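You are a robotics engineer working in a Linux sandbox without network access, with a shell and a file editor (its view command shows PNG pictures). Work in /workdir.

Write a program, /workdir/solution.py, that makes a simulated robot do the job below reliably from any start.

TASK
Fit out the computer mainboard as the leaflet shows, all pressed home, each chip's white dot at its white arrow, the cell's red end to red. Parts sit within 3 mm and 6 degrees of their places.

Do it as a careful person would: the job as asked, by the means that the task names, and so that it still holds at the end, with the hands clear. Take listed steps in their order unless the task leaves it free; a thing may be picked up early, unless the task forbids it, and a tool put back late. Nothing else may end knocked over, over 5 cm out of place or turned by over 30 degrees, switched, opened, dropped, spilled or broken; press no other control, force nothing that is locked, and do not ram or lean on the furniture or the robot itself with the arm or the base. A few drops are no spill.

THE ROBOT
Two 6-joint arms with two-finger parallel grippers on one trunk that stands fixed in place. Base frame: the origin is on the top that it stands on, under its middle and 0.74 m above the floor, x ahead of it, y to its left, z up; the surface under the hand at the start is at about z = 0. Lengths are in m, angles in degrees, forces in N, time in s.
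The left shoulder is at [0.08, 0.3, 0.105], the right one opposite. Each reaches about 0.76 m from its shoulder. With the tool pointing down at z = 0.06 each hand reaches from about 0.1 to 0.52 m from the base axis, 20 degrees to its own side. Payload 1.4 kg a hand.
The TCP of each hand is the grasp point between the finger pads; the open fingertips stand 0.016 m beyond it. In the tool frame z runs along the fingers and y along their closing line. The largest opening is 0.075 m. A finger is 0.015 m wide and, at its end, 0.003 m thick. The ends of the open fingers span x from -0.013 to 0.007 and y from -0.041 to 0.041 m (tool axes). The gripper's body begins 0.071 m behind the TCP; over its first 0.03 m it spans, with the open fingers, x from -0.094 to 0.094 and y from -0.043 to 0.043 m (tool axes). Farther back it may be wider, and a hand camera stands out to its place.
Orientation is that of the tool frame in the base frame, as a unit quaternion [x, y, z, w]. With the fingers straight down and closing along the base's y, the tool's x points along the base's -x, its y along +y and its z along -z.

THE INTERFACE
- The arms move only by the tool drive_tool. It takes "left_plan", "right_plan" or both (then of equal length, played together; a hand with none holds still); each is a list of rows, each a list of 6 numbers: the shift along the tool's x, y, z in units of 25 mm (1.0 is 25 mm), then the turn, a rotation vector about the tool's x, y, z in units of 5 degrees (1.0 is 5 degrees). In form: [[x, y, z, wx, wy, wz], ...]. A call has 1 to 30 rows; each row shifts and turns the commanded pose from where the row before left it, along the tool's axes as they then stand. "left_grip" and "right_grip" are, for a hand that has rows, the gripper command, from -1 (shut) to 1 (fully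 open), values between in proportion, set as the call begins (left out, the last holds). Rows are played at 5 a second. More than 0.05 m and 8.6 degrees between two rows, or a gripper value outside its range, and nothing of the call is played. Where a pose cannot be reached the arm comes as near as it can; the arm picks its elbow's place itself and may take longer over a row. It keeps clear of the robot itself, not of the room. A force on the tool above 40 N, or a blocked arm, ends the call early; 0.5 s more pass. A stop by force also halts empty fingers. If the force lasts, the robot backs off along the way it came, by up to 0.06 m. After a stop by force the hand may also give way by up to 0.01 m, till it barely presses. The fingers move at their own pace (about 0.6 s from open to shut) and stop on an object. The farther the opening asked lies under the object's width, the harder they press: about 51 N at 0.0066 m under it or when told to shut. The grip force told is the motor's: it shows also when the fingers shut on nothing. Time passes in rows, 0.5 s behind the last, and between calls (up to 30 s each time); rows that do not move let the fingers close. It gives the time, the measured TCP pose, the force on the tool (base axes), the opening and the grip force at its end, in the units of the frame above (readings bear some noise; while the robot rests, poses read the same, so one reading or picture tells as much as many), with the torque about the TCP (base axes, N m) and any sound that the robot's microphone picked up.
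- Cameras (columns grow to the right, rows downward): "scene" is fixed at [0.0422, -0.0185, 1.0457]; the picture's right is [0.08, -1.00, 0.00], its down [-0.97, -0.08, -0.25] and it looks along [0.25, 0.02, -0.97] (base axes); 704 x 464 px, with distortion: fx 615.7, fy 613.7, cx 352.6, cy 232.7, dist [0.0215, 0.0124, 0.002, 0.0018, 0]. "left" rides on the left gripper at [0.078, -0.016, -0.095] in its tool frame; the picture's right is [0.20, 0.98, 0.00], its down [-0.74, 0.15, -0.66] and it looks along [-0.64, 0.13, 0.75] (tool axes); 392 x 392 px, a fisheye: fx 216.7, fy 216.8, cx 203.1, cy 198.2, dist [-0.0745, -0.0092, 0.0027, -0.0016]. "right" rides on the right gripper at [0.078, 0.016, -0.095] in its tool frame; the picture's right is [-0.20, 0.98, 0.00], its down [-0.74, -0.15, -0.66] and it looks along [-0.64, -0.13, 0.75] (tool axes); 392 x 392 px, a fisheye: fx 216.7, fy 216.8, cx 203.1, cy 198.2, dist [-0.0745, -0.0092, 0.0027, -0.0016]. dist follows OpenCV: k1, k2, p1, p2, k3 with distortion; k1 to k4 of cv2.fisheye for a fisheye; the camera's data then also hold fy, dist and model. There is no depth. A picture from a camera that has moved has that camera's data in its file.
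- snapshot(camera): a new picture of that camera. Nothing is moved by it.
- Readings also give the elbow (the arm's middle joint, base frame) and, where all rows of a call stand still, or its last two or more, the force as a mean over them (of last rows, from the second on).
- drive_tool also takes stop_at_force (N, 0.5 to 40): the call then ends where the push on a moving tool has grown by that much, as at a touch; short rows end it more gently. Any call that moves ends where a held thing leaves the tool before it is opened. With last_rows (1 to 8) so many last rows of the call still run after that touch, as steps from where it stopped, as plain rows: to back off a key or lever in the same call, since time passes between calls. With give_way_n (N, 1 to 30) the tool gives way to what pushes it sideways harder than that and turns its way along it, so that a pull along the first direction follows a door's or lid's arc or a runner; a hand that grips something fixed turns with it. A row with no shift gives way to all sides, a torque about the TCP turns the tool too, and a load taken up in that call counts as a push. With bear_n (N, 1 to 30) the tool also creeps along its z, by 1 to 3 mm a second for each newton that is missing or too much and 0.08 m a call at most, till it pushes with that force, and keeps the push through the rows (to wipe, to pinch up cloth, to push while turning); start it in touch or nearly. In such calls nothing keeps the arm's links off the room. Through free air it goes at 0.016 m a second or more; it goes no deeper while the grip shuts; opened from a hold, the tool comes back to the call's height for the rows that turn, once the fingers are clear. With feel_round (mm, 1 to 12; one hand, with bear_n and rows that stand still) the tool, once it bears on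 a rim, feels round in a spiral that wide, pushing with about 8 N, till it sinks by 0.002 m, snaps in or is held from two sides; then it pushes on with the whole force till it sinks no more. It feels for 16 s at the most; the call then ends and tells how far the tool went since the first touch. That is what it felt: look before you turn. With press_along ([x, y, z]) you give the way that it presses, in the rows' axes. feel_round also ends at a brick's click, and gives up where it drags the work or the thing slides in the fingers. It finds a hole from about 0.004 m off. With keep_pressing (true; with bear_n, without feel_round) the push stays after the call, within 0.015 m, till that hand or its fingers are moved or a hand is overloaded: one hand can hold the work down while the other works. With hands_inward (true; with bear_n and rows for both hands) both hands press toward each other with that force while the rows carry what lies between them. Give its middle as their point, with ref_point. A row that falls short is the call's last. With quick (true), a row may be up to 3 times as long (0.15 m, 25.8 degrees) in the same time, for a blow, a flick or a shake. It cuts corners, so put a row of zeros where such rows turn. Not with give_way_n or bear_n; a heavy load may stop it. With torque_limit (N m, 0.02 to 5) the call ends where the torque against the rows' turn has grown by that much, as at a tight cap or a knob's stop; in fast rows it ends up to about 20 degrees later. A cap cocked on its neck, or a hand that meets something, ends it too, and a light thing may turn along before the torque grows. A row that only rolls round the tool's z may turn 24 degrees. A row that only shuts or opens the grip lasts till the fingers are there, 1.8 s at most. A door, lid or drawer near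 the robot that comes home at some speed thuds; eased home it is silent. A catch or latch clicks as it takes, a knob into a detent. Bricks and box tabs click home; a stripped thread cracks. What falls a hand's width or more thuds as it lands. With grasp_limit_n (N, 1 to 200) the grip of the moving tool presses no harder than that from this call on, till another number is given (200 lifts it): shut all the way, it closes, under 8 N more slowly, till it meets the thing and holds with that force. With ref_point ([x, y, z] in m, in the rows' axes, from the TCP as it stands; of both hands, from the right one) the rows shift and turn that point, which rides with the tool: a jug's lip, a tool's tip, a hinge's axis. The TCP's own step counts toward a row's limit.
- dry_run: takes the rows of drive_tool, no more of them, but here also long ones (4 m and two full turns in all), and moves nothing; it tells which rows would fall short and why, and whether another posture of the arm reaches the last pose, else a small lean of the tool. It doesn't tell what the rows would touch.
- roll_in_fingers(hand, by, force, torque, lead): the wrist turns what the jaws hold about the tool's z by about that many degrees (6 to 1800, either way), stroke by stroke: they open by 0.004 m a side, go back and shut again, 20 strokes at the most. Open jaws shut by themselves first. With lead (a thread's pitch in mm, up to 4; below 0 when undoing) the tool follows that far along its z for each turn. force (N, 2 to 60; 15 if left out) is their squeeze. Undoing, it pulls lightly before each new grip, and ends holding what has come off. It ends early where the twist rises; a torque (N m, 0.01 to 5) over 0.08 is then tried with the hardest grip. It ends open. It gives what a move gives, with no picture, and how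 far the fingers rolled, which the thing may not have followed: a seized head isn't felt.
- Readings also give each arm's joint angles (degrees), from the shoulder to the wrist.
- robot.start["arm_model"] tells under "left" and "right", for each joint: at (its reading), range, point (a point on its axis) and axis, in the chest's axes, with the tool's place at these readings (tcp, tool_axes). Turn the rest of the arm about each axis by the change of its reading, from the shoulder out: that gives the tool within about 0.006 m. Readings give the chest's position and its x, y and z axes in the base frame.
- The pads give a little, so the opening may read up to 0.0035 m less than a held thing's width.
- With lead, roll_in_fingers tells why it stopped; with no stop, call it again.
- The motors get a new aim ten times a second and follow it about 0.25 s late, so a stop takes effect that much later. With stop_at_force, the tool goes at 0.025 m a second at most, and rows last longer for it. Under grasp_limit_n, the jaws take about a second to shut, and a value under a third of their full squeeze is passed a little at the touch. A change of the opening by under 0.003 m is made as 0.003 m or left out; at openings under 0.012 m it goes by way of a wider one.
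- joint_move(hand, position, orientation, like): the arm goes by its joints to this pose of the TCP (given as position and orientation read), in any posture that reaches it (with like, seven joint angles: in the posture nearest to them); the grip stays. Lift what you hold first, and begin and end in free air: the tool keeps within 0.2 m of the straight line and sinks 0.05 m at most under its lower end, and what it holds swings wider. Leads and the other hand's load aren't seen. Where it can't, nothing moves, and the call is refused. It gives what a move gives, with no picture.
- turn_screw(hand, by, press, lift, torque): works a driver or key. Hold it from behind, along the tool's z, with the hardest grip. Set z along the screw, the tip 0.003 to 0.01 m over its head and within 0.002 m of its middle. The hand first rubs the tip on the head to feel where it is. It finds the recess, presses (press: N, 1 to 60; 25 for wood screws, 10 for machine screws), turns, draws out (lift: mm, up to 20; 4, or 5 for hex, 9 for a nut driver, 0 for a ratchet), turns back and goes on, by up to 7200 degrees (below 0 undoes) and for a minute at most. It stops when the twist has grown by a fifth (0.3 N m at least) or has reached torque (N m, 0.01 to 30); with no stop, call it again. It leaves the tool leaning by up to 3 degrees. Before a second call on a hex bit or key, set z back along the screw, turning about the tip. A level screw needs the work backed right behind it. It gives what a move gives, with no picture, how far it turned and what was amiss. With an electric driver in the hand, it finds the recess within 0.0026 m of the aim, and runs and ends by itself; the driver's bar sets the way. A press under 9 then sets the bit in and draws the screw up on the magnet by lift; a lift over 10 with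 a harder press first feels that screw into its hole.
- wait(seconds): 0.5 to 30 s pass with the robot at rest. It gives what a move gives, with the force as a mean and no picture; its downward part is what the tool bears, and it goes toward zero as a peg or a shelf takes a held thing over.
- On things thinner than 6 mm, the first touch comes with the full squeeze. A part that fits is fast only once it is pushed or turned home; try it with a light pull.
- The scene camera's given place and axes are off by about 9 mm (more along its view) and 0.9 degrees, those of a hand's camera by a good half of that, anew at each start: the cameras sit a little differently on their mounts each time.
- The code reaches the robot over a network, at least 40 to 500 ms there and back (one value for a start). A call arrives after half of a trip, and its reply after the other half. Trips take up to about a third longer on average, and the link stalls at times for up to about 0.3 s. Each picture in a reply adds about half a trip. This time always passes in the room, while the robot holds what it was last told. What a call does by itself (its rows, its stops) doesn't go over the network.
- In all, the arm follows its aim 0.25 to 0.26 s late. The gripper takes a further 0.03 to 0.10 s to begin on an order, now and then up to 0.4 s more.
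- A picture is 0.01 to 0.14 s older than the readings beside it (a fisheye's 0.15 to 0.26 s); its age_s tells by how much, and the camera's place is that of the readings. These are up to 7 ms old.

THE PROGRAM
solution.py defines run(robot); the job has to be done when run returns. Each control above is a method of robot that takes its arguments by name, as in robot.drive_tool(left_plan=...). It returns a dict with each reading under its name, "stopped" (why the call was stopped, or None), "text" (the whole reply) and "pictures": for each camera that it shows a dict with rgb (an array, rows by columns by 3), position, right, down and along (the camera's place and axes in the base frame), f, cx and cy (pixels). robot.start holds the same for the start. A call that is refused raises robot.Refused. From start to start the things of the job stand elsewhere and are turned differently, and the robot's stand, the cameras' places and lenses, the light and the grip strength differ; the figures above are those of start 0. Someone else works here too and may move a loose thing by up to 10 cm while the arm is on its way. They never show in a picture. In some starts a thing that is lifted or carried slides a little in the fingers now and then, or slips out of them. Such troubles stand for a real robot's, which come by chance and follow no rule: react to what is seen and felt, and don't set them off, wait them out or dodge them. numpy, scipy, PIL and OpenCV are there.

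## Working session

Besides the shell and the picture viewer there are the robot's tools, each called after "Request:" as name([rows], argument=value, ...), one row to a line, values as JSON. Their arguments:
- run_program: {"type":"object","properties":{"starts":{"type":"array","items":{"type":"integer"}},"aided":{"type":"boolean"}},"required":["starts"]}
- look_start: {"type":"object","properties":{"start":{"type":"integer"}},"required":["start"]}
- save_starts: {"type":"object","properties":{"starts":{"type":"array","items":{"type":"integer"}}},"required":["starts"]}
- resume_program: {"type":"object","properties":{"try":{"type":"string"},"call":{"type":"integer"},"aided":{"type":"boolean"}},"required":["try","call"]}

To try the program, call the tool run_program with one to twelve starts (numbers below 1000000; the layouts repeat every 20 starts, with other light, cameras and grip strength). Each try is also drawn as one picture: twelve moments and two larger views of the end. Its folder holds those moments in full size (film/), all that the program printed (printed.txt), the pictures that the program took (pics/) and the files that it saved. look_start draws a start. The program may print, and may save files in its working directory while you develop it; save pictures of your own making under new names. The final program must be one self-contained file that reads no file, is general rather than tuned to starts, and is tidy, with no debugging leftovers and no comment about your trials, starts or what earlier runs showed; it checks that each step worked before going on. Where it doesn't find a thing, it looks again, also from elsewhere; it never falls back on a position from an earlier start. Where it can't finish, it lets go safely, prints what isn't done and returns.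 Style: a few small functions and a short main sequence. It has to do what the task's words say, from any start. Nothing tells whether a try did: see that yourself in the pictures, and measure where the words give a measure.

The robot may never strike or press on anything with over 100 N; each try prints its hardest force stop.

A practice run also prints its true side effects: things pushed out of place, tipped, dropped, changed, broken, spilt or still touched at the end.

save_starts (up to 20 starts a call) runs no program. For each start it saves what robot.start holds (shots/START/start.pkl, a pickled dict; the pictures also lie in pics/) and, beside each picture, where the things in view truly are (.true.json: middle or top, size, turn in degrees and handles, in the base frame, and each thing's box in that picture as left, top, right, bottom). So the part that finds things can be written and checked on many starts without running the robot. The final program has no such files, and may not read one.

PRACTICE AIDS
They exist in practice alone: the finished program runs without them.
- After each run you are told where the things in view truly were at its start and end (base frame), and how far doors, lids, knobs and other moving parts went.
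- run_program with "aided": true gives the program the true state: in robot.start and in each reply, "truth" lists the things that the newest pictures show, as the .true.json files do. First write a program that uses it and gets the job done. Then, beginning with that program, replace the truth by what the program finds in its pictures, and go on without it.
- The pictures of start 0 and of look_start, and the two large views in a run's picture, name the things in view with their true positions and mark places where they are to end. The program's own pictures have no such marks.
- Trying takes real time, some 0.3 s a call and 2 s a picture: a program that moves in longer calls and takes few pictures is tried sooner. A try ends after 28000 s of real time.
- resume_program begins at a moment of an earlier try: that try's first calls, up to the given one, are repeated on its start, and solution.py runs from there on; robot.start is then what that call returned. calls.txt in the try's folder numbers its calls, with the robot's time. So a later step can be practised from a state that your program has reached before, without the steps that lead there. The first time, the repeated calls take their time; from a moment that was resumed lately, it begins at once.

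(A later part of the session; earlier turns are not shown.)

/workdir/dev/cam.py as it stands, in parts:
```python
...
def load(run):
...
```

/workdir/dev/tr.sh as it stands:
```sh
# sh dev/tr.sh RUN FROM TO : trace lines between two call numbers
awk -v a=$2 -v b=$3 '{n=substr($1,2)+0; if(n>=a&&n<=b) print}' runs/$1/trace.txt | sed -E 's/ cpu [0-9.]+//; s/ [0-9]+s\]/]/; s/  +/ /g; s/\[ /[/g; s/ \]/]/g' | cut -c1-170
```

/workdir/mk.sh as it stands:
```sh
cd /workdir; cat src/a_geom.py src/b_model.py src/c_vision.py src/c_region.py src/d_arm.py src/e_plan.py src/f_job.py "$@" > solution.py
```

```bash
cd /workdir && cat dev/tplan.py | cut -c1-220; head -c 1500 tmp/tplan_after.txt; ls dev; sed -n 1,60p dev/fake.py | cut -c1-200
```

```text
exec(open('/workdir/dev/lib.py').read()); _load('e_plan')
class R: pass
def loose_pose(scene,part,st):
    n={'can':'modulator can','sink':'heat sink'}[part.kind]
    t=[t for t in truth(st) if t['name']==n][0]; c=np.array(t['centre'])*1000-kit_of(st)
    ground=skyline(scene.known(part)); best=None; sup=np.vstack([part.looks.points,part.corners])
    for a in range(0,360,10):
        T=pose(c[0],c[1],0,rz=t['yaw']+90)@poses([0,0,0,t['tilt']*np.cos(np.radians(a)),t['tilt']*np.sin(np.radians(a)),0])@pose(*-part.middle)
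        if t['tilt']>80 and a%180!=90: continue
        P=carry(T,sup); T[2,3]+=(ground(P)-P[:,2]).max(); z=carry(T,part.middle[None])[0,2]
        if best is None or abs(z-c[2])<best[0]: best=(abs(z-c[2]),T)
    return best[1]
scene=Scene()
for st in map(int,sys.argv[1:]):
    r=R(); r.start=pickle.load(open('/workdir/shots/%d/start.pkl'%st,'rb')); arms=[Arm(r,s,scene) for s in('left','right')]
    scene.arms=arms; r.dry_run=lambda **k:{'text':''}
    for a in arms: a.stand=pose(*-kit_of(st))
    for p in scene.parts: p.T=None
    RE=[-210,-198,-218,-186,-221,-254,-210,-200,-210,-233,-209,-210,-245,-210,-210,-210,-203,-210,-220,-166]; RX=[-7,-2,0,4,4,6,-6,1,-7,3,-6,-6,-3,-6,-7,-7,-6,-7,0,-1]
    scene.fixed[-1]=Thing(stand_shape(8),pose(RX[st],RE[st]+210))
    for k,rests in RESTS.items():
        for p,T in zip([p for p in scene.parts if p.kind==k],rests): p.lay(T@HALF_TURN if p.name=='left port chip' else T)
    for p in scene.parts[-2:]: p.lay(loose_pose(scene,p,st))
    out=[]
    for p in scene.parts:
        s=p.name[:4]+p.name[-1]+':'
        for k in range(5):
            t=time.time()
            way=plan(arms,p)
            if way is None: s+='FAIL(%.0fs)'%(time.time()-t); break
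            arm,g,T=way
            H=T@g.T; yaw=np.degrees(np.arctan2(-H[0,1],H[1,1])); home=any(T is h for h in p.homes)
            s+='%s%.0f/%.0f y%.0f w%.0f tip%.1f'%(arm.side[0],slant(p.T@g.T),slant(H),yaw,g.width,(g.T@[0,0,TIP,1])[2])+('' if home else ' ->(%.0f %.0f t%.0f) '%(T[0,3],T[1,3],np.degrees(np.arccos(np.clip(T[2,2],-1,1))))
            if not home:
                F=min(FACES,key=lambda F:-F[2,:3]@T[2,:3]); v=np.cross(F[2,:3],T[2,:3]); T=T@about(pose(*p.middle),np.r_[0,0,0,np.degrees(v)])
            p.lay(T)
            if home: break
        out.append(s)
    print(st,' | '.join(out))
0 procr:l0/0 y90 w16 tip-3.9 | videp:l0/0 y-90 w16 tip-3.9 | clocl:l8/8 y-90 w12 tip-3.5 | systp:l0/0 y90 w16 tip-3.9 | lettp:l0/0 y-90 w16 tip-3.9 | sounp:l0/0 y-90 w16 tip-3.9 | righp:l0/0 y-90 w16 tip-3.9 | leftp:l0/0 y-90 w16 tip-3.9 | memo1:r8/0 y90 w4 tip-10.0 | memo2:r8/0 y90 w4 tip-10.0 | memo3:r8/0 y90 w4 tip-10.0 | memo4:r8/0 y90 w4 tip-10.0 | fusee:r0/0 y90 w5 tip-3.0 | celll:r4/4 y-0 w24 tip3.1 | modur:r9/12 y-0 w43 tip-12.4 | heatk:r25/20 y-0 w52 tip-5.1
1 procr:l0/0 y90 w16 tip-3.9 | videp:l0/0 y-90 w16 tip-3.9 | clocl:l0/0 y-90 w12 tip-3.9 | systp:l0/0 y90 w16 tip-3.9 | lettp:l0/0 y-90 w16 tip-3.9 | sounp:l0/0 y-90 w16 tip-3.9 | righp:l0/0 y-90 w16 tip-3.9 | leftp:l0/0 y90 w16 tip-3.9 | memo1:r8/0 y90 w4 tip-10.0 | memo2:r8/0 y90 w4 tip-10.0 | memo3:r8/0 y90 w4 tip-10.0 | memo4:r8/0 y90 w4 tip-10.0 | fusee:r0/0 y90 w5 tip-3.0 | celll:r0/0 y-0 w24 tip2.7 | modur:r6/0 y-0 w43 tip-12.5 | heatk:r5/20 y90 w19 tip-9.8
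2 procr:l0/0 y-90 w16 tip-3.9 | videp:l16/16 y-90 w16 tip-2.7 | clocl:l28/28 y-90 w12 tip-1.6 | systp:l0/0 y-90 w16 tip-3.9 | lettp:l0/0 y-90 w16 tip-3.9 | sounp:l12/12 y-90 w16 tip-3.1 | righp:l0/0 y-90 w16 tip-3.9 | leftp:l4/4 y-90 w16 tip-3.9 | memo1:r8/0 y90 w4 tip-10.0 | memo2:r8/0 y90 w4 tip-10.0 | memo3:r8/0 y90 w4 tip-10.0 | memo4:r8/0 y90 w4 tip-10.0 | fusee:r0/0 y90 w5 tip-3.0 | celll:r0/0 y-0 w24 tip2.7 | modur:r13/0 y-0 w43 tip-12.5 | heatk:r3/12 y90 w19 tip-9.9
5 procr:l0/0 y-90 w16 tip-3.9 | videp:l16/16 y-90 w16 tip-2.7 | clocl:l28/28 y-9aims.py
ba.py
base0.py
cam.py
colstat.py
ed.py
ex1.py
ex2.py
ex3.py
ex4.py
ex5.py
fake.py
fitall.py
fitall2.py
fitboard.py
fitfinger.py
fitloose.py
fitmat.py
fitmat2.py
fitmat3.py
fo.py
inhand.py
joints.py
kin.py
kinfit.py
kinfit2.py
knock.py
lib.py
loose.py
mont.py
mosaic.py
presses.py
probe2.py
pstat.py
rec.py
replay.py
ring.py
run.py
sheet2.py
tdot.py
tkit.py
tloose.py
tparts.py
tplan.py
tplan2.py
tr.sh
track.py
tru.py
wrap.py
# a crude stand-in: flat-colour pictures, ideal grips, snaps when near home
import sys,os,pickle,json
st=int(sys.argv[1]); TROUBLE=sys.argv[2:]; sys.argv=sys.argv[:1]
exec(open('/workdir/dev/tplan.py').read())
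os.makedirs('/workdir/tmp/fake%d'%st,exist_ok=True); os.chdir('/workdir/tmp/fake%d'%st)
sys.path.insert(0,'/workdir'); import solution as S
rng=np.random.default_rng(st)
scene.fixed[-1]=Thing(stand_shape(40 if 'decoy' in TROUBLE else 0),pose(10))
class Fake:
    class Refused(Exception): pass
    def __init__(s):
        s.start=pickle.load(open('/workdir/shots/%d/start.pkl'%st,'rb')); s.r=dict(s.start); s.pics=dict(s.start['pictures']); s.t=0
        s.arms={k:Arm(s,k,scene) for k in ('left','right')}; s.cmd={}
        for k,a in s.arms.items(): a.stand=pose(rz=-14 if 'turn' in TROUBLE else 30 if 'turn2' in TROUBLE else 0)@pose(*-kit_of(st)); a.errors[:6]=rng.normal(size=6)*[.7,.5,.5,1,1,1]; a.errors[18]=0; 
        for k,rests in RESTS.items():
            for p,T in zip([p for p in scene.parts if p.kind==k],rests): p.lay(T@HALF_TURN if p.name=='left port chip' else T)
        for p in scene.parts[-2:]: p.lay(loose_pose(scene,p,st))
    def drop(s,p,T):
        F=min(FACES,key=lambda F:-F[2,:3]@T[2,:3]); T=T@about(pose(*p.middle),np.r_[0,0,0,np.degrees(np.cross(F[2,:3],T[2,:3]))])
        P=carry(T,np.vstack([p.looks.points,p.corners])); T[2,3]+=(skyline(scene.known(p))(P)-P[:,2]).max(); p.lay(T)
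    def drive_tool(s,**kw):
        text=''
        for k,a in s.arms.items():
            if k+'_plan' not in kw: continue
            assert 1<=len(kw[k+'_plan'])<=30
            if k+'_grip' in kw:
                want=37.5*(kw[k+'_grip']+1); tip=(a.T@[0,0,TIP-2,1])[:3]
                if want<1 and not a.part:
                    a.opening=0
                    for p in scene.parts:
                        for f in p.faces:
                            if p.T is not None and norm(carry(p.T,np.array([f.middle]))[0]-tip)<7 and abs(p.T[:3,0 if f.yaw else 1]@a.T[:3,1])>.95: a.part,a.held,a.opening,p.T=p,inv(a.T)@p.T,f.width-1
                elif want>1:
                    if a.part and want>a.opening:
                        p,a.part=a.part,None
                        if p.done: p.lay(p.seat)
                        else: s.drop(p,a.T@a.held)
                    if not a.part: a.opening=want
            for row in kw[k+'_plan']:
                assert norm(row[:3])<=2 and norm(row[3:])<=1.72,row
                s.cmd[k]=s.cmd[k]@poses(np.array(row)*[25,25,25,5,5,5]); q=a.solve(s.cmd[k],a.joints); s.t+=.2
                if not a.allows(q): print('FAKE out of reach',q); continue
                old=a.joints; a.joints=q
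                if a.part:
                    for h in sorted([h for p in scene.parts if p.name[-9:]==a.part.name[-9:] or p.kind==a.part.kind=="memory" for h in p.homes],key=lambda h:norm(step(h,a.T@a.held))):
                        if norm((a.T@a.held)[:2,3]-h[:2,3])<25 and (a.T@a.held)[2,3]<h[2,3]:
                            a.joints=old; e=step(h,a.T@a.held)
                            if not a.part.done and abs(e[:2]).max()<2 and abs(e[5])<5: a.part.done,a.part.seat,text=True,h,'heard: snap'
                            break
                if a.joints is q:
                    room=hand_room(a,a.T[None],a.opening+1,a.surroundings())[0]
                    if room<-1.5: print('FAKE collision',len(S.LOG),k,a.T[:3,3],room)
            if a.part and 'slip' in TROUBLE and not a.part.done and len(kw[k+'_plan'])>8 and a.T[2,3]>70 and a.part.kind!='memory' and rng.random()<.15:
                print('FAKE slip',a.part.name); p,a.part,a.opening=a.part,None,0; s.drop(p,pose(*rng.normal(size=2)*15)@a.T@a.held@pose(rz=rng.normal()*30))
            if 'move' in TROUBLE and len(kw[k+'_plan'])>8 and rng.random()<.05:
                p=rng.choice([p for p in scene.parts if p.T is not None and not p.done and p.kind!='memory'] or [None])
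                if p: print('FAKE move',p.name); s.drop(p,pose(*rng.uniform(-40,40,2))@p.T@pose(rz=rng.normal()*30))
            T=a.chain(a.joints)[0]; s.r[k+'_position']=T[:3,3]/1000; s.r[k+'_orientation']=Rotation.from_matrix(T[:3,:3]).as_quat(); s.r[k+'_joint angles']=np.insert(a.joints,2,0); s.r[k+'_opening']=a
        s.t+=.5
        return dict(s.r,stopped=None,text=text,time=s.t)
```

```bash
cd /workdir && sed -e 's/^for st in map(int,sys.argv\[1:\]):/for st,dx,dy in [tuple(map(int,a.split(","))) for a in sys.argv[1:]]:/' -e 's/a.stand=pose(\*-kit_of(st))/a.stand=pose(-363-dx,-26-dy)/' -e "s/    print(st,' | '.join(out))/    print(st,dx,dy,' | '.join(o for o in out if 'FAIL' in o or '->' in o or max(map(int,__import__('re').findall(r'(\\\\d+)\\/(\\\\d+)',o)[0]))>=20))/" dev/tplan.py > dev/tplan3.py && (python dev/tplan3.py 4,0,100 4,-50,100 4,50,0 4,50,-100 4,50,100 4,-100,0 > tmp/p1.txt 2>&1 & python dev/tplan3.py 4,0,-150 4,0,150 4,0,-50 4,-50,-50 4,-100,-100 4,-100,100 > tmp/p2.txt 2>&1; wait); cut -c1-700 tmp/p1.txt tmp/p2.txt
```

```text
4 0 100 celll:r28/16 y-67 w24 tip2.0 ->(37 -186 t12) [169s]l0/0 y-90 w15 tip-1.4 | heatk:r0/0 y6 w19 tip-10.0 ->(51 -198 t0) [3s]l24/24 y-90 w19 tip-9.7
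4 -50 100 heatk:l24/24 y-90 w19 tip-9.7
4 50 0 clocl:l20/20 y-90 w12 tip-2.3 | heatk:r32/32 y90 w19 tip-9.5
4 50 -100 videp:l28/28 y-90 w16 tip-1.6 | clocl:l0/0 y-142 w12 tip-3.9 ->(-83 194 t0) [3s]r24/24 y-0 w18 tip-1.9 | sounp:l24/24 y-90 w16 tip-1.9
4 50 100 fusee:r20/20 y90 w5 tip-2.8 | celll:r16/16 y-16 w24 tip2.2 ->(-44 -191 t0) [8s]l12/12 y-0 w24 tip3.8 | modur:r27/24 y90 w28 tip-12.2 | heatk:r0/0 y121 w19 tip-10.0 ->(42 -214 t0) [3s]l28/28 y-90 w19 tip-7.5
4 -100 0 clocl:l32/32 y92 w18 tip-3.6 ->(68 192 t0) [3s]l0/0 y-90 w12 tip-3.9 | leftp:l32/32 y61 w52 tip-3.6 ->(65 280 t0) [2s]l0/0 y-0 w52 tip-3.9 | memo3:r29/28 y-12 w4 tip-9.6 ->(-12 -203 t0) r0/0 y90 w4 tip-10.0 | memo4:FAIL(1s)
4 0 -150 videp:l28/28 y-90 w16 tip-1.6 | clocl:l0/0 y-27 w12 tip-3.9 ->(-57 183 t0) [2s]r0/0 y90 w12 tip-3.9 | sounp:l24/24 y-90 w16 tip-1.9
4 0 150 fusee:r24/24 y90 w5 tip-2.7 | celll:r12/12 y13 w24 tip2.2 ->(67 -187 t0) l12/12 y-0 w24 tip3.8 | modur:r27/24 y90 w28 tip-12.2 | heatk:l24/24 y90 w19 tip-9.7
4 0 -50 clocl:l20/20 y-90 w12 tip-2.3
4 -50 -50 
4 -100 -100 clocl:l36/36 y164 w12 tip-2.2 ->(-56 185 t0) r0/0 y90 w12 tip-3.9 | memo3:FAIL(1s) | memo4:FAIL(1s)
4 -100 100 leftp:l36/36 y116 w16 tip-2.6 ->(71 201 t0) [2s]l0/0 y90 w16 tip-3.9 | heatk:l20/20 y-90 w19 tip-9.8
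```

```bash
cd /workdir && sh mk.sh dev/knock.py && python -c "import solution" && python - <<'EOF'
import re
print(re.findall(r"name, up, side = .*", open('/workdir/dev/knock.py').read()))
EOF
```

```text
["name, up, side = [('sound chip', 3, 0), ('cell', 14, 4), ('memory module 3', 4, 0), ('modulator', 9, 3), ('fuse', 4, 0), ('processor', 8, 3)][int(abs(scene.arms[0].zero).sum() * 100) % 6]"]
```

Request:
run_program(starts=[120,121,137,226,227,228], aided=true)

```text
start 120: the program ran to its end; ended at 1443 s after 899 calls; force stops 0; side effects: none; picture: runs/023_start120/film.png
truly, at the start (base frame, m): processor chip middle [0.393, 0.258, 0.024], turned -90.0 degrees; video chip middle [0.323, 0.346, 0.024], turned -90.0 degrees; clock crystal middle [0.253, 0.346, 0.024], turned -90.0 degrees; red-spot program chip middle [0.323, 0.258, 0.024], turned -90.0 degrees; blue-spot program chip middle [0.393, 0.346, 0.024], turned -90.0 degrees; sound chip middle [0.463, 0.258, 0.024], turned -90.0 degrees; port chip middle [0.463, 0.346, 0.024], turned -90.0 degrees; port chip middle [0.253, 0.258, 0.024], turned 90.0 degrees; clock cell middle [0.477, -0.209, 0.027], turned -90.0 degrees; ceramic fuse middle [0.482, -0.294, 0.026], turned -90.0 degrees; modulator can middle [0.394, -0.345, 0.021], turned -175.0 degrees; memory module middle [0.243, -0.229, 0.024], turned -90.0 degrees; memory module middle [0.282, -0.229, 0.024], turned -90.0 degrees; memory module middle [0.321, -0.229, 0.024], turned -90.0 degrees; memory module middle [0.36, -0.229, 0.024], turned -90.0 degrees; heat sink middle [0.195, -0.231, 0.016], turned -139.0 degrees
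truly, at the end (base frame, m): processor chip middle [0.411, 0.134, 0.033], turned -90.0 degrees; video chip middle [0.411, 0.056, 0.033], turned -90.0 degrees; clock crystal middle [0.411, -0.004, 0.033], turned -90.0 degrees; blue-spot program chip middle [0.363, 0.082, 0.033], turned -90.0 degrees; sound chip middle [0.363, 0.022, 0.033], turned -90.0 degrees; port chip middle [0.315, 0.056, 0.033], turned -90.0 degrees; clock cell middle [0.415, -0.042, 0.039], turned -90.0 degrees; ceramic fuse middle [0.313, 0.003, 0.038], turned -90.0 degrees; modulator can middle [0.421, -0.093, 0.041], turned -90.0 degrees; memory module middle [0.362, -0.069, 0.039], turned -90.0 degrees; memory module middle [0.34, -0.069, 0.039], turned -90.0 degrees; memory module middle [0.31, -0.067, 0.033], turned -90.0 degrees; memory module middle [0.296, -0.069, 0.039], turned -90.0 degrees; heat sink middle [0.411, 0.056, 0.043], turned 90.0 degrees; monitor plug middle [0.351, 0.503, 0.006], turned -90.0 degrees; monitor plug middle [0.351, 0.545, 0.006], turned -90.0 degrees
clock crystal top press 155
KNOCK memory module 3 at 639
shaken True
find_popped 754 ['memory module 3'] shaken False
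memory module 3 no plan 761
memory module 3: it is not to be seen where a hand can take it [824]
memory module 3 no plan 831
memory module 3: it is not to be seen where a hand can take it [898]
Not fitted: memory module 3
calls 899 looks 208 time 1443 cpu 169 dry 73

start 121: the program ran to its end; ended at 1433 s after 877 calls; force stops 0; side effects: none; picture: runs/023_start121/film.png
truly, at the start (base frame, m): processor chip middle [0.343, 0.308, 0.024], turned -90.0 degrees; video chip middle [0.273, 0.396, 0.024], turned -90.0 degrees; clock crystal middle [0.203, 0.396, 0.024], turned -90.0 degrees; red-spot program chip middle [0.273, 0.308, 0.024], turned -90.0 degrees; blue-spot program chip middle [0.343, 0.396, 0.024], turned -90.0 degrees; sound chip middle [0.413, 0.308, 0.024], turned -90.0 degrees; port chip middle [0.413, 0.396, 0.024], turned -90.0 degrees; port chip middle [0.203, 0.308, 0.024], turned 90.0 degrees; clock cell middle [0.427, -0.159, 0.027], turned -90.0 degrees; ceramic fuse middle [0.432, -0.244, 0.026], turned -90.0 degrees; modulator can middle [0.343, -0.265, 0.027], turned -15.0 degrees; memory module middle [0.193, -0.179, 0.024], turned -90.0 degrees; memory module middle [0.232, -0.179, 0.024], turned -90.0 degrees; memory module middle [0.271, -0.179, 0.024], turned -90.0 degrees; memory module middle [0.31, -0.179, 0.024], turned -90.0 degrees; heat sink middle [0.479, -0.191, 0.016], turned 160.0 degrees
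truly, at the end (base frame, m): processor chip middle [0.361, 0.184, 0.033], turned -90.0 degrees; video chip middle [0.361, 0.106, 0.033], turned -90.0 degrees; clock crystal middle [0.361, 0.046, 0.033], turned -90.0 degrees; red-spot program chip middle [0.313, 0.192, 0.033], turned -90.0 degrees; blue-spot program chip middle [0.313, 0.132, 0.033], turned -90.0 degrees; sound chip middle [0.313, 0.072, 0.033], turned -91.0 degrees; port chip middle [0.265, 0.184, 0.033], turned -90.0 degrees; port chip middle [0.265, 0.106, 0.033], turned -90.0 degrees; clock cell middle [0.365, 0.008, 0.038], turned -91.0 degrees; ceramic fuse middle [0.263, 0.053, 0.038], turned -90.0 degrees; modulator can middle [0.371, -0.043, 0.041], turned -90.0 degrees; memory module middle [0.246, -0.019, 0.039], turned -90.0 degrees; memory module middle [0.312, -0.019, 0.039], turned -90.0 degrees; memory module middle [0.268, -0.019, 0.039], turned -90.0 degrees; memory module middle [0.29, -0.019, 0.039], turned -90.0 degrees; heat sink middle [0.361, 0.106, 0.043], turned -90.0 degrees
KNOCK cell at 685
shaken True
find_popped 805 ['cell'] shaken False
All parts are fitted.
calls 877 looks 148 time 1433 cpu 109 dry 81

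start 137: the program ran to its end; ended at 1594 s after 948 calls; force stops 0; side effects: none; picture: runs/023_start137/film.png
truly, at the start (base frame, m): processor chip middle [0.343, 0.258, 0.024], turned -90.0 degrees; video chip middle [0.273, 0.346, 0.024], turned -90.0 degrees; clock crystal middle [0.203, 0.346, 0.024], turned -90.0 degrees; red-spot program chip middle [0.273, 0.258, 0.024], turned -90.0 degrees; blue-spot program chip middle [0.343, 0.346, 0.024], turned -90.0 degrees; sound chip middle [0.413, 0.258, 0.024], turned -90.0 degrees; port chip middle [0.413, 0.346, 0.024], turned -90.0 degrees; port chip middle [0.203, 0.258, 0.024], turned 90.0 degrees; clock cell middle [0.427, -0.209, 0.027], turned -90.0 degrees; ceramic fuse middle [0.432, -0.294, 0.026], turned -90.0 degrees; modulator can middle [0.352, -0.363, 0.018], turned 2.0 degrees; memory module middle [0.193, -0.229, 0.024], turned -90.0 degrees; memory module middle [0.232, -0.229, 0.024], turned -90.0 degrees; memory module middle [0.271, -0.229, 0.024], turned -90.0 degrees; memory module middle [0.31, -0.229, 0.024], turned -90.0 degrees; heat sink middle [0.368, -0.209, 0.023], turned -90.0 degrees
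truly, at the end (base frame, m): processor chip middle [0.361, 0.134, 0.033], turned -90.0 degrees; clock crystal middle [0.361, -0.004, 0.033], turned -90.0 degrees; red-spot program chip middle [0.313, 0.142, 0.033], turned -90.0 degrees; blue-spot program chip middle [0.313, 0.082, 0.033], turned -89.0 degrees; sound chip middle [0.313, 0.022, 0.033], turned -90.0 degrees; port chip middle [0.265, 0.056, 0.033], turned -90.0 degrees; port chip middle [0.265, 0.134, 0.033], turned -90.0 degrees; clock cell middle [0.367, -0.042, 0.045], turned -122.0 degrees; ceramic fuse middle [0.263, 0.003, 0.038], turned -90.0 degrees; modulator can middle [0.371, -0.093, 0.041], turned -90.0 degrees; memory module middle [0.246, -0.069, 0.039], turned -90.0 degrees; memory module middle [0.312, -0.069, 0.039], turned -90.0 degrees; memory module middle [0.29, -0.069, 0.039], turned -90.0 degrees; memory module middle [0.268, -0.069, 0.039], turned -90.0 degrees; heat sink middle [0.361, 0.056, 0.043], turned -90.0 degrees; monitor plug middle [0.301, 0.503, 0.006], turned -90.0 degrees
modulator: the right arm was stopped (stopped in row 6 (right hand): the arm was blocked (upper arm on something outside); the commanded pose is now the measured one) [574]
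KNOCK cell at 748
shaken True
find_popped 871 ['cell'] shaken False
cell no plan 878
cell: it is not to be seen where a hand can take it [947]
Not fitted: cell
calls 948 looks 181 time 1594 cpu 147 dry 89

start 226: the program ran to its end; ended at 971 s after 589 calls; force stops 0; side effects: none; picture: runs/023_start226/film.png
truly, at the start (base frame, m): processor chip middle [0.393, 0.258, 0.024], turned -90.0 degrees; video chip middle [0.323, 0.346, 0.024], turned -90.0 degrees; clock crystal middle [0.253, 0.346, 0.024], turned -90.0 degrees; red-spot program chip middle [0.323, 0.258, 0.024], turned -90.0 degrees; blue-spot program chip middle [0.393, 0.346, 0.024], turned -90.0 degrees; sound chip middle [0.463, 0.258, 0.024], turned -90.0 degrees; port chip middle [0.463, 0.346, 0.024], turned -90.0 degrees; port chip middle [0.253, 0.258, 0.024], turned 90.0 degrees; clock cell middle [0.477, -0.209, 0.027], turned -90.0 degrees; ceramic fuse middle [0.482, -0.294, 0.026], turned -90.0 degrees; modulator can middle [0.503, -0.356, 0.013], turned 5.0 degrees; memory module middle [0.243, -0.229, 0.024], turned -90.0 degrees; memory module middle [0.282, -0.229, 0.024], turned -90.0 degrees; memory module middle [0.321, -0.229, 0.024], turned -90.0 degrees; memory module middle [0.36, -0.229, 0.024], turned -90.0 degrees; heat sink middle [0.288, -0.34, 0.02], turned 153.0 degrees
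truly, at the end (base frame, m): processor chip middle [0.411, 0.134, 0.033], turned -90.0 degrees; video chip middle [0.411, 0.056, 0.033], turned -90.0 degrees; clock crystal middle [0.412, -0.004, 0.033], turned -90.0 degrees; red-spot program chip middle [0.363, 0.142, 0.033], turned -90.0 degrees; blue-spot program chip middle [0.363, 0.082, 0.033], turned -90.0 degrees; sound chip middle [0.363, 0.022, 0.033], turned -90.0 degrees; port chip middle [0.315, 0.134, 0.033], turned -90.0 degrees; port chip middle [0.315, 0.056, 0.033], turned -90.0 degrees; clock cell middle [0.416, -0.042, 0.038], turned -90.0 degrees; ceramic fuse middle [0.314, 0.003, 0.038], turned -90.0 degrees; modulator can middle [0.422, -0.093, 0.041], turned -90.0 degrees; memory module middle [0.34, -0.069, 0.039], turned -90.0 degrees; memory module middle [0.362, -0.069, 0.039], turned -90.0 degrees; memory module middle [0.318, -0.069, 0.039], turned -90.0 degrees; memory module middle [0.296, -0.07, 0.039], turned -90.0 degrees; heat sink middle [0.411, 0.056, 0.043], turned -90.0 degrees
KNOCK modulator at 562
shaken False
All parts are fitted.
calls 589 looks 84 time 970 cpu 71 dry 48

start 227: the program ran to its end; ended at 1009 s after 645 calls; force stops 0; side effects: none; picture: runs/023_start227/film.png
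truly, at the start (base frame, m): processor chip middle [0.393, 0.258, 0.024], turned -90.0 degrees; video chip middle [0.323, 0.346, 0.024], turned -90.0 degrees; clock crystal middle [0.253, 0.346, 0.024], turned -90.0 degrees; red-spot program chip middle [0.323, 0.258, 0.024], turned -90.0 degrees; blue-spot program chip middle [0.393, 0.346, 0.024], turned -90.0 degrees; sound chip middle [0.463, 0.258, 0.024], turned -90.0 degrees; port chip middle [0.463, 0.346, 0.024], turned -90.0 degrees; port chip middle [0.253, 0.258, 0.024], turned 90.0 degrees; clock cell middle [0.477, -0.209, 0.027], turned -90.0 degrees; ceramic fuse middle [0.482, -0.294, 0.026], turned -90.0 degrees; modulator can middle [0.263, -0.321, 0.023], turned 101.0 degrees; memory module middle [0.243, -0.229, 0.024], turned -90.0 degrees; memory module middle [0.282, -0.229, 0.024], turned -90.0 degrees; memory module middle [0.321, -0.229, 0.024], turned -90.0 degrees; memory module middle [0.36, -0.229, 0.024], turned -90.0 degrees; heat sink middle [0.525, -0.296, 0.01], turned 84.0 degrees
truly, at the end (base frame, m): processor chip middle [0.411, 0.134, 0.033], turned -90.0 degrees; video chip middle [0.411, 0.056, 0.033], turned -90.0 degrees; clock crystal middle [0.412, -0.004, 0.033], turned -90.0 degrees; red-spot program chip middle [0.363, 0.142, 0.033], turned -90.0 degrees; blue-spot program chip middle [0.363, 0.082, 0.033], turned -90.0 degrees; sound chip middle [0.363, 0.022, 0.033], turned -90.0 degrees; port chip middle [0.315, 0.055, 0.033], turned -90.0 degrees; port chip middle [0.315, 0.133, 0.033], turned -90.0 degrees; clock cell middle [0.416, -0.042, 0.039], turned -90.0 degrees; ceramic fuse middle [0.314, 0.002, 0.038], turned -90.0 degrees; modulator can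 middle [0.422, -0.093, 0.041], turned -90.0 degrees; memory module middle [0.297, -0.07, 0.039], turned -90.0 degrees; memory module middle [0.341, -0.069, 0.039], turned -90.0 degrees; memory module middle [0.319, -0.07, 0.039], turned -90.0 degrees; memory module middle [0.363, -0.069, 0.039], turned -90.0 degrees; heat sink middle [0.411, 0.056, 0.043], turned 90.0 degrees
KNOCK modulator at 613
shaken False
All parts are fitted.
calls 645 looks 96 time 1008 cpu 84 dry 68

start 228: the program ran to its end; ended at 1755 s after 979 calls; force stops 0; side effects: none; picture: runs/023_start228/film.png
truly, at the start (base frame, m): processor chip middle [0.393, 0.258, 0.024], turned -90.0 degrees; video chip middle [0.323, 0.346, 0.024], turned -90.0 degrees; clock crystal middle [0.253, 0.346, 0.024], turned -90.0 degrees; red-spot program chip middle [0.323, 0.258, 0.024], turned -90.0 degrees; blue-spot program chip middle [0.393, 0.346, 0.024], turned -90.0 degrees; sound chip middle [0.463, 0.258, 0.024], turned -90.0 degrees; port chip middle [0.463, 0.346, 0.024], turned -90.0 degrees; port chip middle [0.253, 0.258, 0.024], turned 90.0 degrees; clock cell middle [0.477, -0.209, 0.027], turned -90.0 degrees; ceramic fuse middle [0.482, -0.294, 0.026], turned -90.0 degrees; modulator can middle [0.404, -0.275, 0.027], turned -81.0 degrees; memory module middle [0.243, -0.229, 0.024], turned -90.0 degrees; memory module middle [0.282, -0.229, 0.024], turned -90.0 degrees; memory module middle [0.321, -0.229, 0.024], turned -90.0 degrees; memory module middle [0.36, -0.229, 0.024], turned -90.0 degrees; heat sink middle [0.282, -0.36, 0.01], turned 10.0 degrees
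truly, at the end (base frame, m): processor chip middle [0.41, 0.135, 0.035], turned -90.0 degrees; video chip middle [0.41, 0.057, 0.033], turned -90.0 degrees; clock crystal middle [0.411, -0.003, 0.033], turned -90.0 degrees; red-spot program chip middle [0.362, 0.142, 0.033], turned -89.0 degrees; blue-spot program chip middle [0.362, 0.082, 0.033], turned -90.0 degrees; sound chip middle [0.363, 0.022, 0.033], turned -90.0 degrees; port chip middle [0.314, 0.134, 0.033], turned -90.0 degrees; port chip middle [0.314, 0.056, 0.033], turned -90.0 degrees; clock cell middle [0.415, -0.041, 0.038], turned -89.0 degrees; ceramic fuse middle [0.313, 0.003, 0.038], turned -90.0 degrees; modulator can middle [0.421, -0.092, 0.041], turned -90.0 degrees; memory module middle [0.362, -0.068, 0.039], turned -90.0 degrees; memory module middle [0.34, -0.068, 0.039], turned -90.0 degrees; memory module middle [0.318, -0.068, 0.039], turned -90.0 degrees; memory module middle [0.296, -0.068, 0.039], turned -90.0 degrees; heat sink middle [0.41, 0.057, 0.043], turned 90.0 degrees
left port chip: it lies otherwise than it seemed [257]
KNOCK processor at 651
shaken True
find_popped 778 [] shaken True
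find_popped 878 [] shaken True
find_popped 978 [] shaken True
Not fitted: a part that has popped out
calls 979 looks 238 time 1755 cpu 155 dry 54
```

```bash
cd /workdir && sh dev/tr.sh 023_start137 548 600 | cut -c1-200 | head -50; grep -l "blocked" runs/*/trace.txt | cut -d/ -f2 | tr '\n' ' '; echo; grep -h "blocked" runs/01[4-9]*/trace.txt runs/02*/trace.txt | grep TEXT | sed 's/.*TEXT//' | cut -c1-120 | sed 's/row [0-9]*/row N/' | sort | uniq -c
```

```text
[548] look 77 r [62. -171. 100.] corr [-0.3 -0. 0.2 0. 0.1 -0.] fit 0.65 
[548] lying modulator (58.3 -182.3 33.0 yaw 93 tilt 97) q 0.34
[548] measured q 0.22 0.39/163 (59.8 -183.3 33.7 yaw 90 tilt 92)
[548] measured q 0.21 0.34/145 (59.3 -182.6 34.7 yaw 91 tilt 97)
[548] measured q -0.44 0.30/252 (58.0 -173.9 35.4 yaw 90 tilt 1)
[548] measured q 0.07 0.26/103 (57.5 -189.7 30.0 yaw 93 tilt 89)
[548] measured q -0.02 0.12/49 (63.0 -183.8 27.0 yaw 111 tilt 179)
[548] measured q 0.22 0.34/147 (60.0 -183.3 33.1 yaw 90 tilt 91)
[548] measured q 0.20 0.41/175 (60.0 -183.1 33.4 yaw 91 tilt 92)
[548] measured q 0.17 0.39/175 (60.4 -183.0 32.9 yaw 91 tilt 92)
[548] measured q 0.28 0.24/108 (55.9 -183.1 33.7 yaw 91 tilt 92)
[548] inspect True 0.24/108 (60.0 -183.1 33.4 yaw 91 tilt 92)
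[554] PLAN modulator right from (59.7 -194.2 29.1 yaw 91 tilt 92) to (-192.7 -62.7 25.4 yaw -109 tilt 24) w 43 slant 29/40 yaw 71 tip -10.8
[554] travel bare z 100 111 71 lift 2
[556] look 78 r [62. -187. 72.] corr [0.9 0.5 0.2 0.2 0.1 0.] fit 0.67 
[556] recheck [0.18 -0.24 -0. -0. -0. -0.76] ['0.29/47', '0.31/44'] q [0.4]
[558] look 79 r [60. -188. 51.] corr [-0.2 0.3 -0.1 0. -0.1 -0.1] fit 0.68 
[558] recheck [-0.23 0.91 -0. -0. -0. -0.03] ['0.22/21', '0.17/34'] q [0.55]
[560] settle n=2 [0.25 -1.1 -0.85 -0.13 0.03 -0.42]
[562] settle n=2 [0.84 -0.83 -0.46 -0.05 -0.2 -0.06]
[564] picked o 43.3
[564] travel load z 67 234 61 lift 13
[567] kit (-2.2 3.5 0.0 yaw 4 tilt 0) 0.34
[567] look 80 r [-196. -69. 60.] corr [-0.3 -0.3 -0.1 0.1 -0.1 0.1] fit 0.43 
[567] in hand [-0. 0. 0. -0. -0. -0.] ['0.14/11', '0.23/18', '0.24/23'] o 43.3
[570] settle n=2 [-0.39 0.47 -0.09 0.25 0.1 0.]
[571] settle n=1 [-0.28 -0.47 0.73 0.16 0.04 -0.]
[573] ===== modulator
[573] travel bare z 54 258 119 lift 20
[574] TEXT the right upper arm leant on something, up to 16 N | stopped in row 6 (right hand): the arm was blocked (upper arm on something outside); the commanded pose is
[574] TROUBLE the right arm was stopped (stopped in row 6 (right hand): the arm was blocked (upper arm on something outside); the commanded pose is now the measured one)
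[574] ===== heat sink
[574] travel bare z 230 246 92 lift 0
[575] TEXT the right forearm leant on something, up to 4 N
[576] look 81 r [62. -247. 93.] corr [-0. -0.6 0.4 -0. 0.1 0.1] fit 0.68 
[576] travel bare z 93 93 91 lift 0
[578] look 82 r [66. -237. 92.] corr [0.3 -0.4 0.1 -0. -0.1 -0.2] fit 0.68 
[578] travel bare z 92 92 91 lift 0
[580] look 83 r [58. -228. 91.] corr [-0.6 -0.3 -0.1 -0.1 -0. -0.] fit 0.61 
[580] lying heat sink (54.4 -233.9 23.2 yaw 179 tilt 1) q 0.55
[580] measured q 0.49 0.65/1008 (55.0 -239.8 22.6 yaw 0 tilt 1)
[580] measured q 0.52 0.72/1062 (55.2 -235.3 22.4 yaw 180 tilt 0)
[580] measured q 0.53 0.69/1055 (55.3 -235.5 22.4 yaw 180 tilt 1)
[580] measured q 0.34 0.21/52 (54.2 -236.3 23.7 yaw 179 tilt 90)
[580] measured q 0.20 0.32/98 (56.7 -238.0 23.5 yaw -179 tilt 179)
[580] measured q 0.25 0.46/114 (55.3 -235.9 23.8 yaw 179 tilt 91)
[580] measured q 0.53 0.69/1058 (55.3 -235.5 22.3 yaw 180 tilt 1)
[580] measured q 0.43 0.61/1005 (55.3 -230.2 22.3 yaw 180 tilt 1)
[580] measured q 0.43 0.62/1008 (55.3 -240.1 22.4 yaw 180 tilt 1)
[580] inspect True 0.62/1008 (55.3 -235.5 22.3 yaw 180 tilt 1)
012_start1 014_start22 014_start25 015_start42 016_start51 016_start62 016_start65 018_start85 019_start122 019_start131 019_start85 020_start146 022_start222 023_start137 
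      1  head pan, tilt: [-8.7, 56.0] | stopped in row N (right hand): the arm was blocked; the commanded pose is now the measur
      8  stopped in row N (left hand): the arm was blocked (hand on something outside); the commanded pose is now the measured o
      3  stopped in row N (right hand): the arm was blocked; the commanded pose is now the measured one
      1  the right forearm leant on something, up to 10 N | stopped in row N (right hand): the arm was blocked; the commanded p
      1  the right forearm leant on something, up to 12 N | stopped in row N (right hand): the arm was blocked; the commanded po
      1  the right forearm leant on something, up to 15 N | stopped in row N (right hand): the arm was blocked; the commanded po
      1  the right forearm leant on something, up to 25 N | stopped in row N (right hand): the arm was blocked; the commanded po
      1  the right forearm leant on something, up to 26 N | stopped in row N (right hand): the arm was blocked (forearm on some
      1  the right forearm leant on something, up to 26 N | stopped in row N (right hand): the arm was blocked; the commanded po
      1  the right forearm leant on something, up to 28 N | stopped in row N (right hand): the arm was blocked; the commanded po
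      1  the right forearm leant on something, up to 29 N | stopped in row N (right hand): the arm was blocked (forearm on somet
      1  the right forearm leant on something, up to 29 N | stopped in row N (right hand): the arm was blocked; the commanded po
      1  the right forearm leant on something, up to 30 N | stopped in row N (right hand): the arm was blocked; the commanded po
      1  the right forearm leant on something, up to 35 N | stopped in row N (right hand): the arm was blocked; the commanded p
      1  the right forearm leant on something, up to 35 N | stopped in row N (right hand): the arm was blocked; the commanded po
      1  the right forearm leant on something, up to 41 N | stopped in row N (right hand): the arm was blocked; the commanded po
      1  the right forearm leant on something, up to 45 N | stopped in row N (right hand): the arm was blocked (forearm on somet
      1  the right upper arm leant on something, up to 16 N | stopped in row N (right hand): the arm was blocked (upper arm on s
```

```bash
cd /workdir && grep -A200 "===== check" runs/023_start228/trace.txt | grep measured | head -16 | cut -c1-120; cat dev/run.py | cut -c1-200 | head -30
```

```text
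[685 1042s]   measured q 0.50 0.92/289 (47.4 108.2 35.9 yaw -1 tilt 0)
[692 1056s]   measured q 0.62 0.86/74 (47.7 -29.8 33.3 yaw -1 tilt 1)
[699 1072s]   measured q 0.38 0.71/105 (-0.1 116.0 32.7 yaw 1 tilt 1)
[705 1086s]   measured q 0.50 0.72/109 (-0.2 56.0 32.7 yaw 0 tilt 1)
[711 1102s]   measured q -0.12 0.85/69 (-0.1 -4.1 33.1 yaw 0 tilt 0)
[717 1116s]   measured q -0.07 0.79/57 (-48.1 30.0 33.5 yaw -0 tilt 0)
[723 1129s]   measured q -0.08 0.94/67 (-48.3 108.0 33.6 yaw 0 tilt 0)
[730 1144s]   measured q -0.09 0.82/139 (-1.0 -95.1 38.5 yaw -0 tilt 1)
[736 1157s]   measured q -0.13 0.83/155 (-23.1 -95.1 38.2 yaw 0 tilt 1)
[742 1170s]   measured q -0.14 0.81/156 (-44.8 -94.9 37.2 yaw 0 tilt 1)
[748 1183s]   measured q -0.18 0.81/163 (-67.2 -95.0 38.1 yaw -0 tilt 0)
[757 1210s]   measured q 0.33 0.84/183 (-50.4 -23.1 38.4 yaw 0 tilt 0)
[764 1229s]   measured q 0.41 0.75/92 (52.3 -68.1 37.4 yaw 0 tilt 1)
[771 1249s]   measured q 0.53 0.78/937 (58.3 -119.0 40.8 yaw 0 tilt 2)
[778 1268s]   measured q 0.47 0.93/1069 (48.0 29.9 42.3 yaw -0 tilt 0)
[785 1283s]   measured q 0.50 0.86/256 (47.3 108.2 36.0 yaw -1 tilt 1)
exec(open('/workdir/dev/lib.py').read())
_load('e_plan','f_job')
class Run:
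    def __init__(s,name):
        s.d=glob.glob('/workdir/runs/'+name)[0]; s.LOG,s.V=pickle.load(open(s.d+'/log.pkl','rb'))
        s.files=sorted([f for f in glob.glob(s.d+'/pics/*.png') if not f.split('/')[-1].startswith('000_')],key=lambda f:int(f.split('/')[-1].split('_')[0]))
        s.nsnap=np.cumsum([l[0]=='snapshot' for l in s.LOG]); s.scene=SCENE; s.P={p.name:p for p in SCENE.parts}
    def view(s,i):
        d=s.V[i]; v=View.__new__(View); v.rgb=cv2.imread(s.files[s.nsnap[d['call']-1]-1])[...,::-1].astype(np.float32)
        v.T,v.focal,v.centre,v.bend,v.tint,v.fit,v.d=d['T'],d['f'],d['c'],d['bend'],d['tint'],d['fit'],d
        v.hand=hand_at(d['tool'],d['open'])+[Thing(trunk_shape(-1 if d['side']=='left' else 1),d['stand'])]
        if d['load']: v.hand.append(s.P[d['load'][0]].at(d['tool']@d['load'][1]))
        return v
    def set(s,i):
        for n,T in s.V[i]['parts'].items(): s.P[n].T=T; s.P[n].last=T
    def between(s,a,b): return [i for i,d in enumerate(s.V) if a<=d['call']<=b]
SCENE=Scene()
```

```bash
cd /workdir && for f in runs/019*/trace.txt runs/02*/trace.txt; do grep "TEXT" $f | grep -v "TEXT heard: snap$" | sed "s|^|$(echo $f | cut -d/ -f2) |" ; done | sed 's/; the commanded pose is now the measured one//; s/ *TEXT//' | cut -c1-190 | grep -v "heard: pop$" | head -70
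```

```text
019_start122 [142 216s] stopped in row 9 (left hand): the arm was blocked (hand on something outside)
019_start131 [551 748s] stopped in row 8 (right hand): the arm was blocked
019_start131 [576 784s] stopped in row 8 (right hand): the arm was blocked
019_start137 [1407 2408s] stopped in row 6 (right hand): the force on the tool passed its limit at 40 N (the readings are from after the stop)
019_start85 [148 240s] stopped in row 9 (left hand): the arm was blocked (hand on something outside)
019_start85 [261 416s] left hand out of reach, approached as far as the arm can: row 1 (row 1: the arm can't take that pose from this posture; short by 0.0 m and 4.0 degrees) | heard: snap
019_start85 [682 1036s] right hand out of reach, approached as far as the arm can: row 1 (row 1: the arm can't take that pose from this posture; short by 0.0 m and 4.0 degrees)
019_start85 [725 1119s] left hand out of reach, approached as far as the arm can: row 1 (row 1: the arm can't take that pose from this posture; short by 0.0 m and 5.0 degrees)
019_start85 [1510 2479s] stopped in row 1 (left hand): the force on the tool passed its limit at 40 N (the readings are from after the stop)
020_start146 [570 760s] stopped in row 9 (right hand): the arm was blocked
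022_start216 [310 424s] stopped in row 3 (left hand): the held thing left the tool
022_start222 [128 230s] stopped in row 9 (left hand): the arm was blocked (hand on something outside)
023_start137 [574 830s] the right upper arm leant on something, up to 16 N | stopped in row 6 (right hand): the arm was blocked (upper arm on something outside)
023_start137 [575 835s] the right forearm leant on something, up to 4 N
```

```bash
cd /workdir && python - <<'EOF'
import pickle, numpy as np
np.set_printoptions(precision=1, suppress=True, linewidth=200)
LOG, V = pickle.load(open('runs/023_start137/log.pkl', 'rb'))
for i in range(563, 576):
    n, kw, r = LOG[i]
    if n == 'drive_tool': print(i + 1, len(kw.get('right_plan', [])), np.array(r['right_joint angles']), np.array(r['right_position']) * 1000, 'elbow', np.array(r['right_elbow']) * 1000, r['stopped'])
print(V[80]['stand'][:3, 3], np.degrees(np.arctan2(V[80]['stand'][1, 0], V[80]['stand'][0, 0])))
m = pickle.load(open('shots/17/start.pkl', 'rb'))['arm_model']['right']
for k in ('at', 'range', 'point', 'axis'): print(k, np.array(m[k]).round(3).tolist())
EOF
for r in "019_start122 138 143" "019_start131 547 552" "020_start146 566 571" "022_start222 124 129"; do sh dev/tr.sh $r | cut -c1-140 | tail -5; echo; done
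```

```text
564 3 [  4.   15.4   0.  109.9  56.6  62.9  96.3] [ 373.5 -162.9   64.3] elbow [ 149.9 -294.   360. ] None
565 30 [ 81.4 -29.2   0.  139.6  26.2  97.5  10.7] [114.8 -30.1 102.2] elbow [  44.2 -407.2  336. ] None
566 3 [ 81.8 -26.8   0.  145.   21.3  97.7  10.8] [112.3 -36.4  67.5] elbow [  46.1 -398.1  341. ] None
568 3 [ 81.7 -24.1   0.  149.4  14.3  97.7  10.9] [112.7 -35.3  42.9] elbow [  46.9 -386.9  346. ] None
569 3 [ 81.7 -24.2   0.  150.9  13.   97.7  10.8] [112.4 -38.1  37.1] elbow [  46.9 -386.9  346. ] None
570 3 [ 81.6 -24.5   0.  151.2  12.1  97.6  10.8] [112.9 -36.8  38.1] elbow [  47.  -389.   344.8] None
571 3 [ 81.6 -24.3   0.  151.9  11.3  97.7  10.7] [113.1 -37.7  34.7] elbow [  47. -388.  346.] None
572 3 [ 81.6 -24.1   0.  151.9  11.1  97.8  10.7] [113.4 -37.1  34. ] elbow [  46.9 -387.   346.1] None
573 3 [ 81.7 -26.3   0.  146.4  19.   97.7  10.7] [113.2 -35.4  61. ] elbow [  46.  -396.1  342. ] None
574 23 [ 80.7 -42.4   0.  122.   42.4  97.   10.6] [112.7 -52.5 239.4] elbow [  35.1 -456.2  300. ] stopped in row 6 (right hand): the arm was blocked (upper arm on something outside); the commanded pose is now the measured one
575 22 [ 8.5 16.2  0.  93.3 69.1 91.4 53.8] [ 376.5 -220.8   92. ] elbow [ 153.1 -285.9  358.8] None
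[-320.2  -27.    -0. ] -0.2790417040887295
at [0.41, 26.59, 0.0, 73.63, 81.69, 89.81, 0.52]
range [[-148.0, 173.0], [-88.0, 118.0], [0.0, 0.0], [2.0, 175.0], [-88.0, 88.0], [2.0, 178.0], [-118.0, 118.0]]
point [[0.06, -0.3, -0.041], [0.08, -0.3, 0.0], [0.08, -0.3, 0.0], [0.198, -0.299, 0.236], [0.45, -0.297, 0.252], [0.487, -0.297, 0.176], [0.446, -0.297, 0.142]]
axis [[0.0, 0.0, 1.0], [-0.007, 1.0, 0.0], [0.0, 0.0, 0.0], [-0.007, 1.0, 0.0], [-0.007, 1.0, 0.0], [-0.999, -0.007, 0.033], [-0.034, 0.003, -0.999]]
[140] press [-1.07 3.56 -3.84 1.16 0.21 -0.01] F [-2.8 2.4 15.] o 10.6
[141] press [-3.13 5.11 -7.29 1.83 0.69 -0.1] F [-1.7 1.3 23.] o 10.6
[142] TEXT stopped in row 9 (left hand): the arm was blocked (hand on something outside); the commanded pose is now the measured one
[142] press [-0.84 -0.78 0.11 0.16 0.19 -0.16] F [-0.2 0.4 28.] o 10.6
[143] press [-0.6 -0.55 -0. 0.24 0.07 -0.27] F [-0.2 0.2 2.6] o 10.6

[549] press [0.45 -3.36 -1.22 -1.05 0.14 -0.33] F [1.4 2.1 18.3] o 18.1
[550] press [-1.41 -5.77 -4.47 -1.79 0.77 -0.49] F [0.4 0.8 25.2] o 18.1
[551] TEXT stopped in row 8 (right hand): the arm was blocked; the commanded pose is now the measured one
[551] press [2.16 2.12 1.83 0.27 0.07 -0.08] F [-0.9 0.3 29.6] o 18.1
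[552] press [1.68 0.13 1.26 -0.24 0.11 -0.23] F [2. 1.7 2.8] o 18.1

[568] press [-1.35 -2.02 -0.07 -1.34 -0.13 -0.24] F [-1.4 -1. 16.6] o 18.1
[569] press [-3.59 -4.11 -3.94 -1.83 0.05 -0.3] F [1.9 1.8 25.2] o 18.1
[570] TEXT stopped in row 9 (right hand): the arm was blocked; the commanded pose is now the measured one
[570] press [0.57 3.57 1.78 0.15 -0.65 0.06] F [-2.4 -1.2 28.1] o 18.1
[571] press [-0.66 1.27 1.2 -0.34 -0.44 -0.13] F [0.6 0.6 3.6] o 18.1

[126] press [-1.59 3.22 -3.21 1.05 0.3 0.11] F [-2.2 2.1 15.3] o 10.8
[127] press [-2.76 5.01 -6.59 1.48 0.57 0.21] F [1.4 -1.9 24.1] o 10.8
[128] TEXT stopped in row 9 (left hand): the arm was blocked (hand on something outside); the commanded pose is now the measured one
[128] press [-0.86 -1.01 0.71 -0.26 0.15 0.1] F [2.4 -3.3 28.7] o 10.8
[129] press [-0.71 -0.66 0.61 -0.18 0.07 0.11] F [0.4 -0.2 2.6] o 10.8
```

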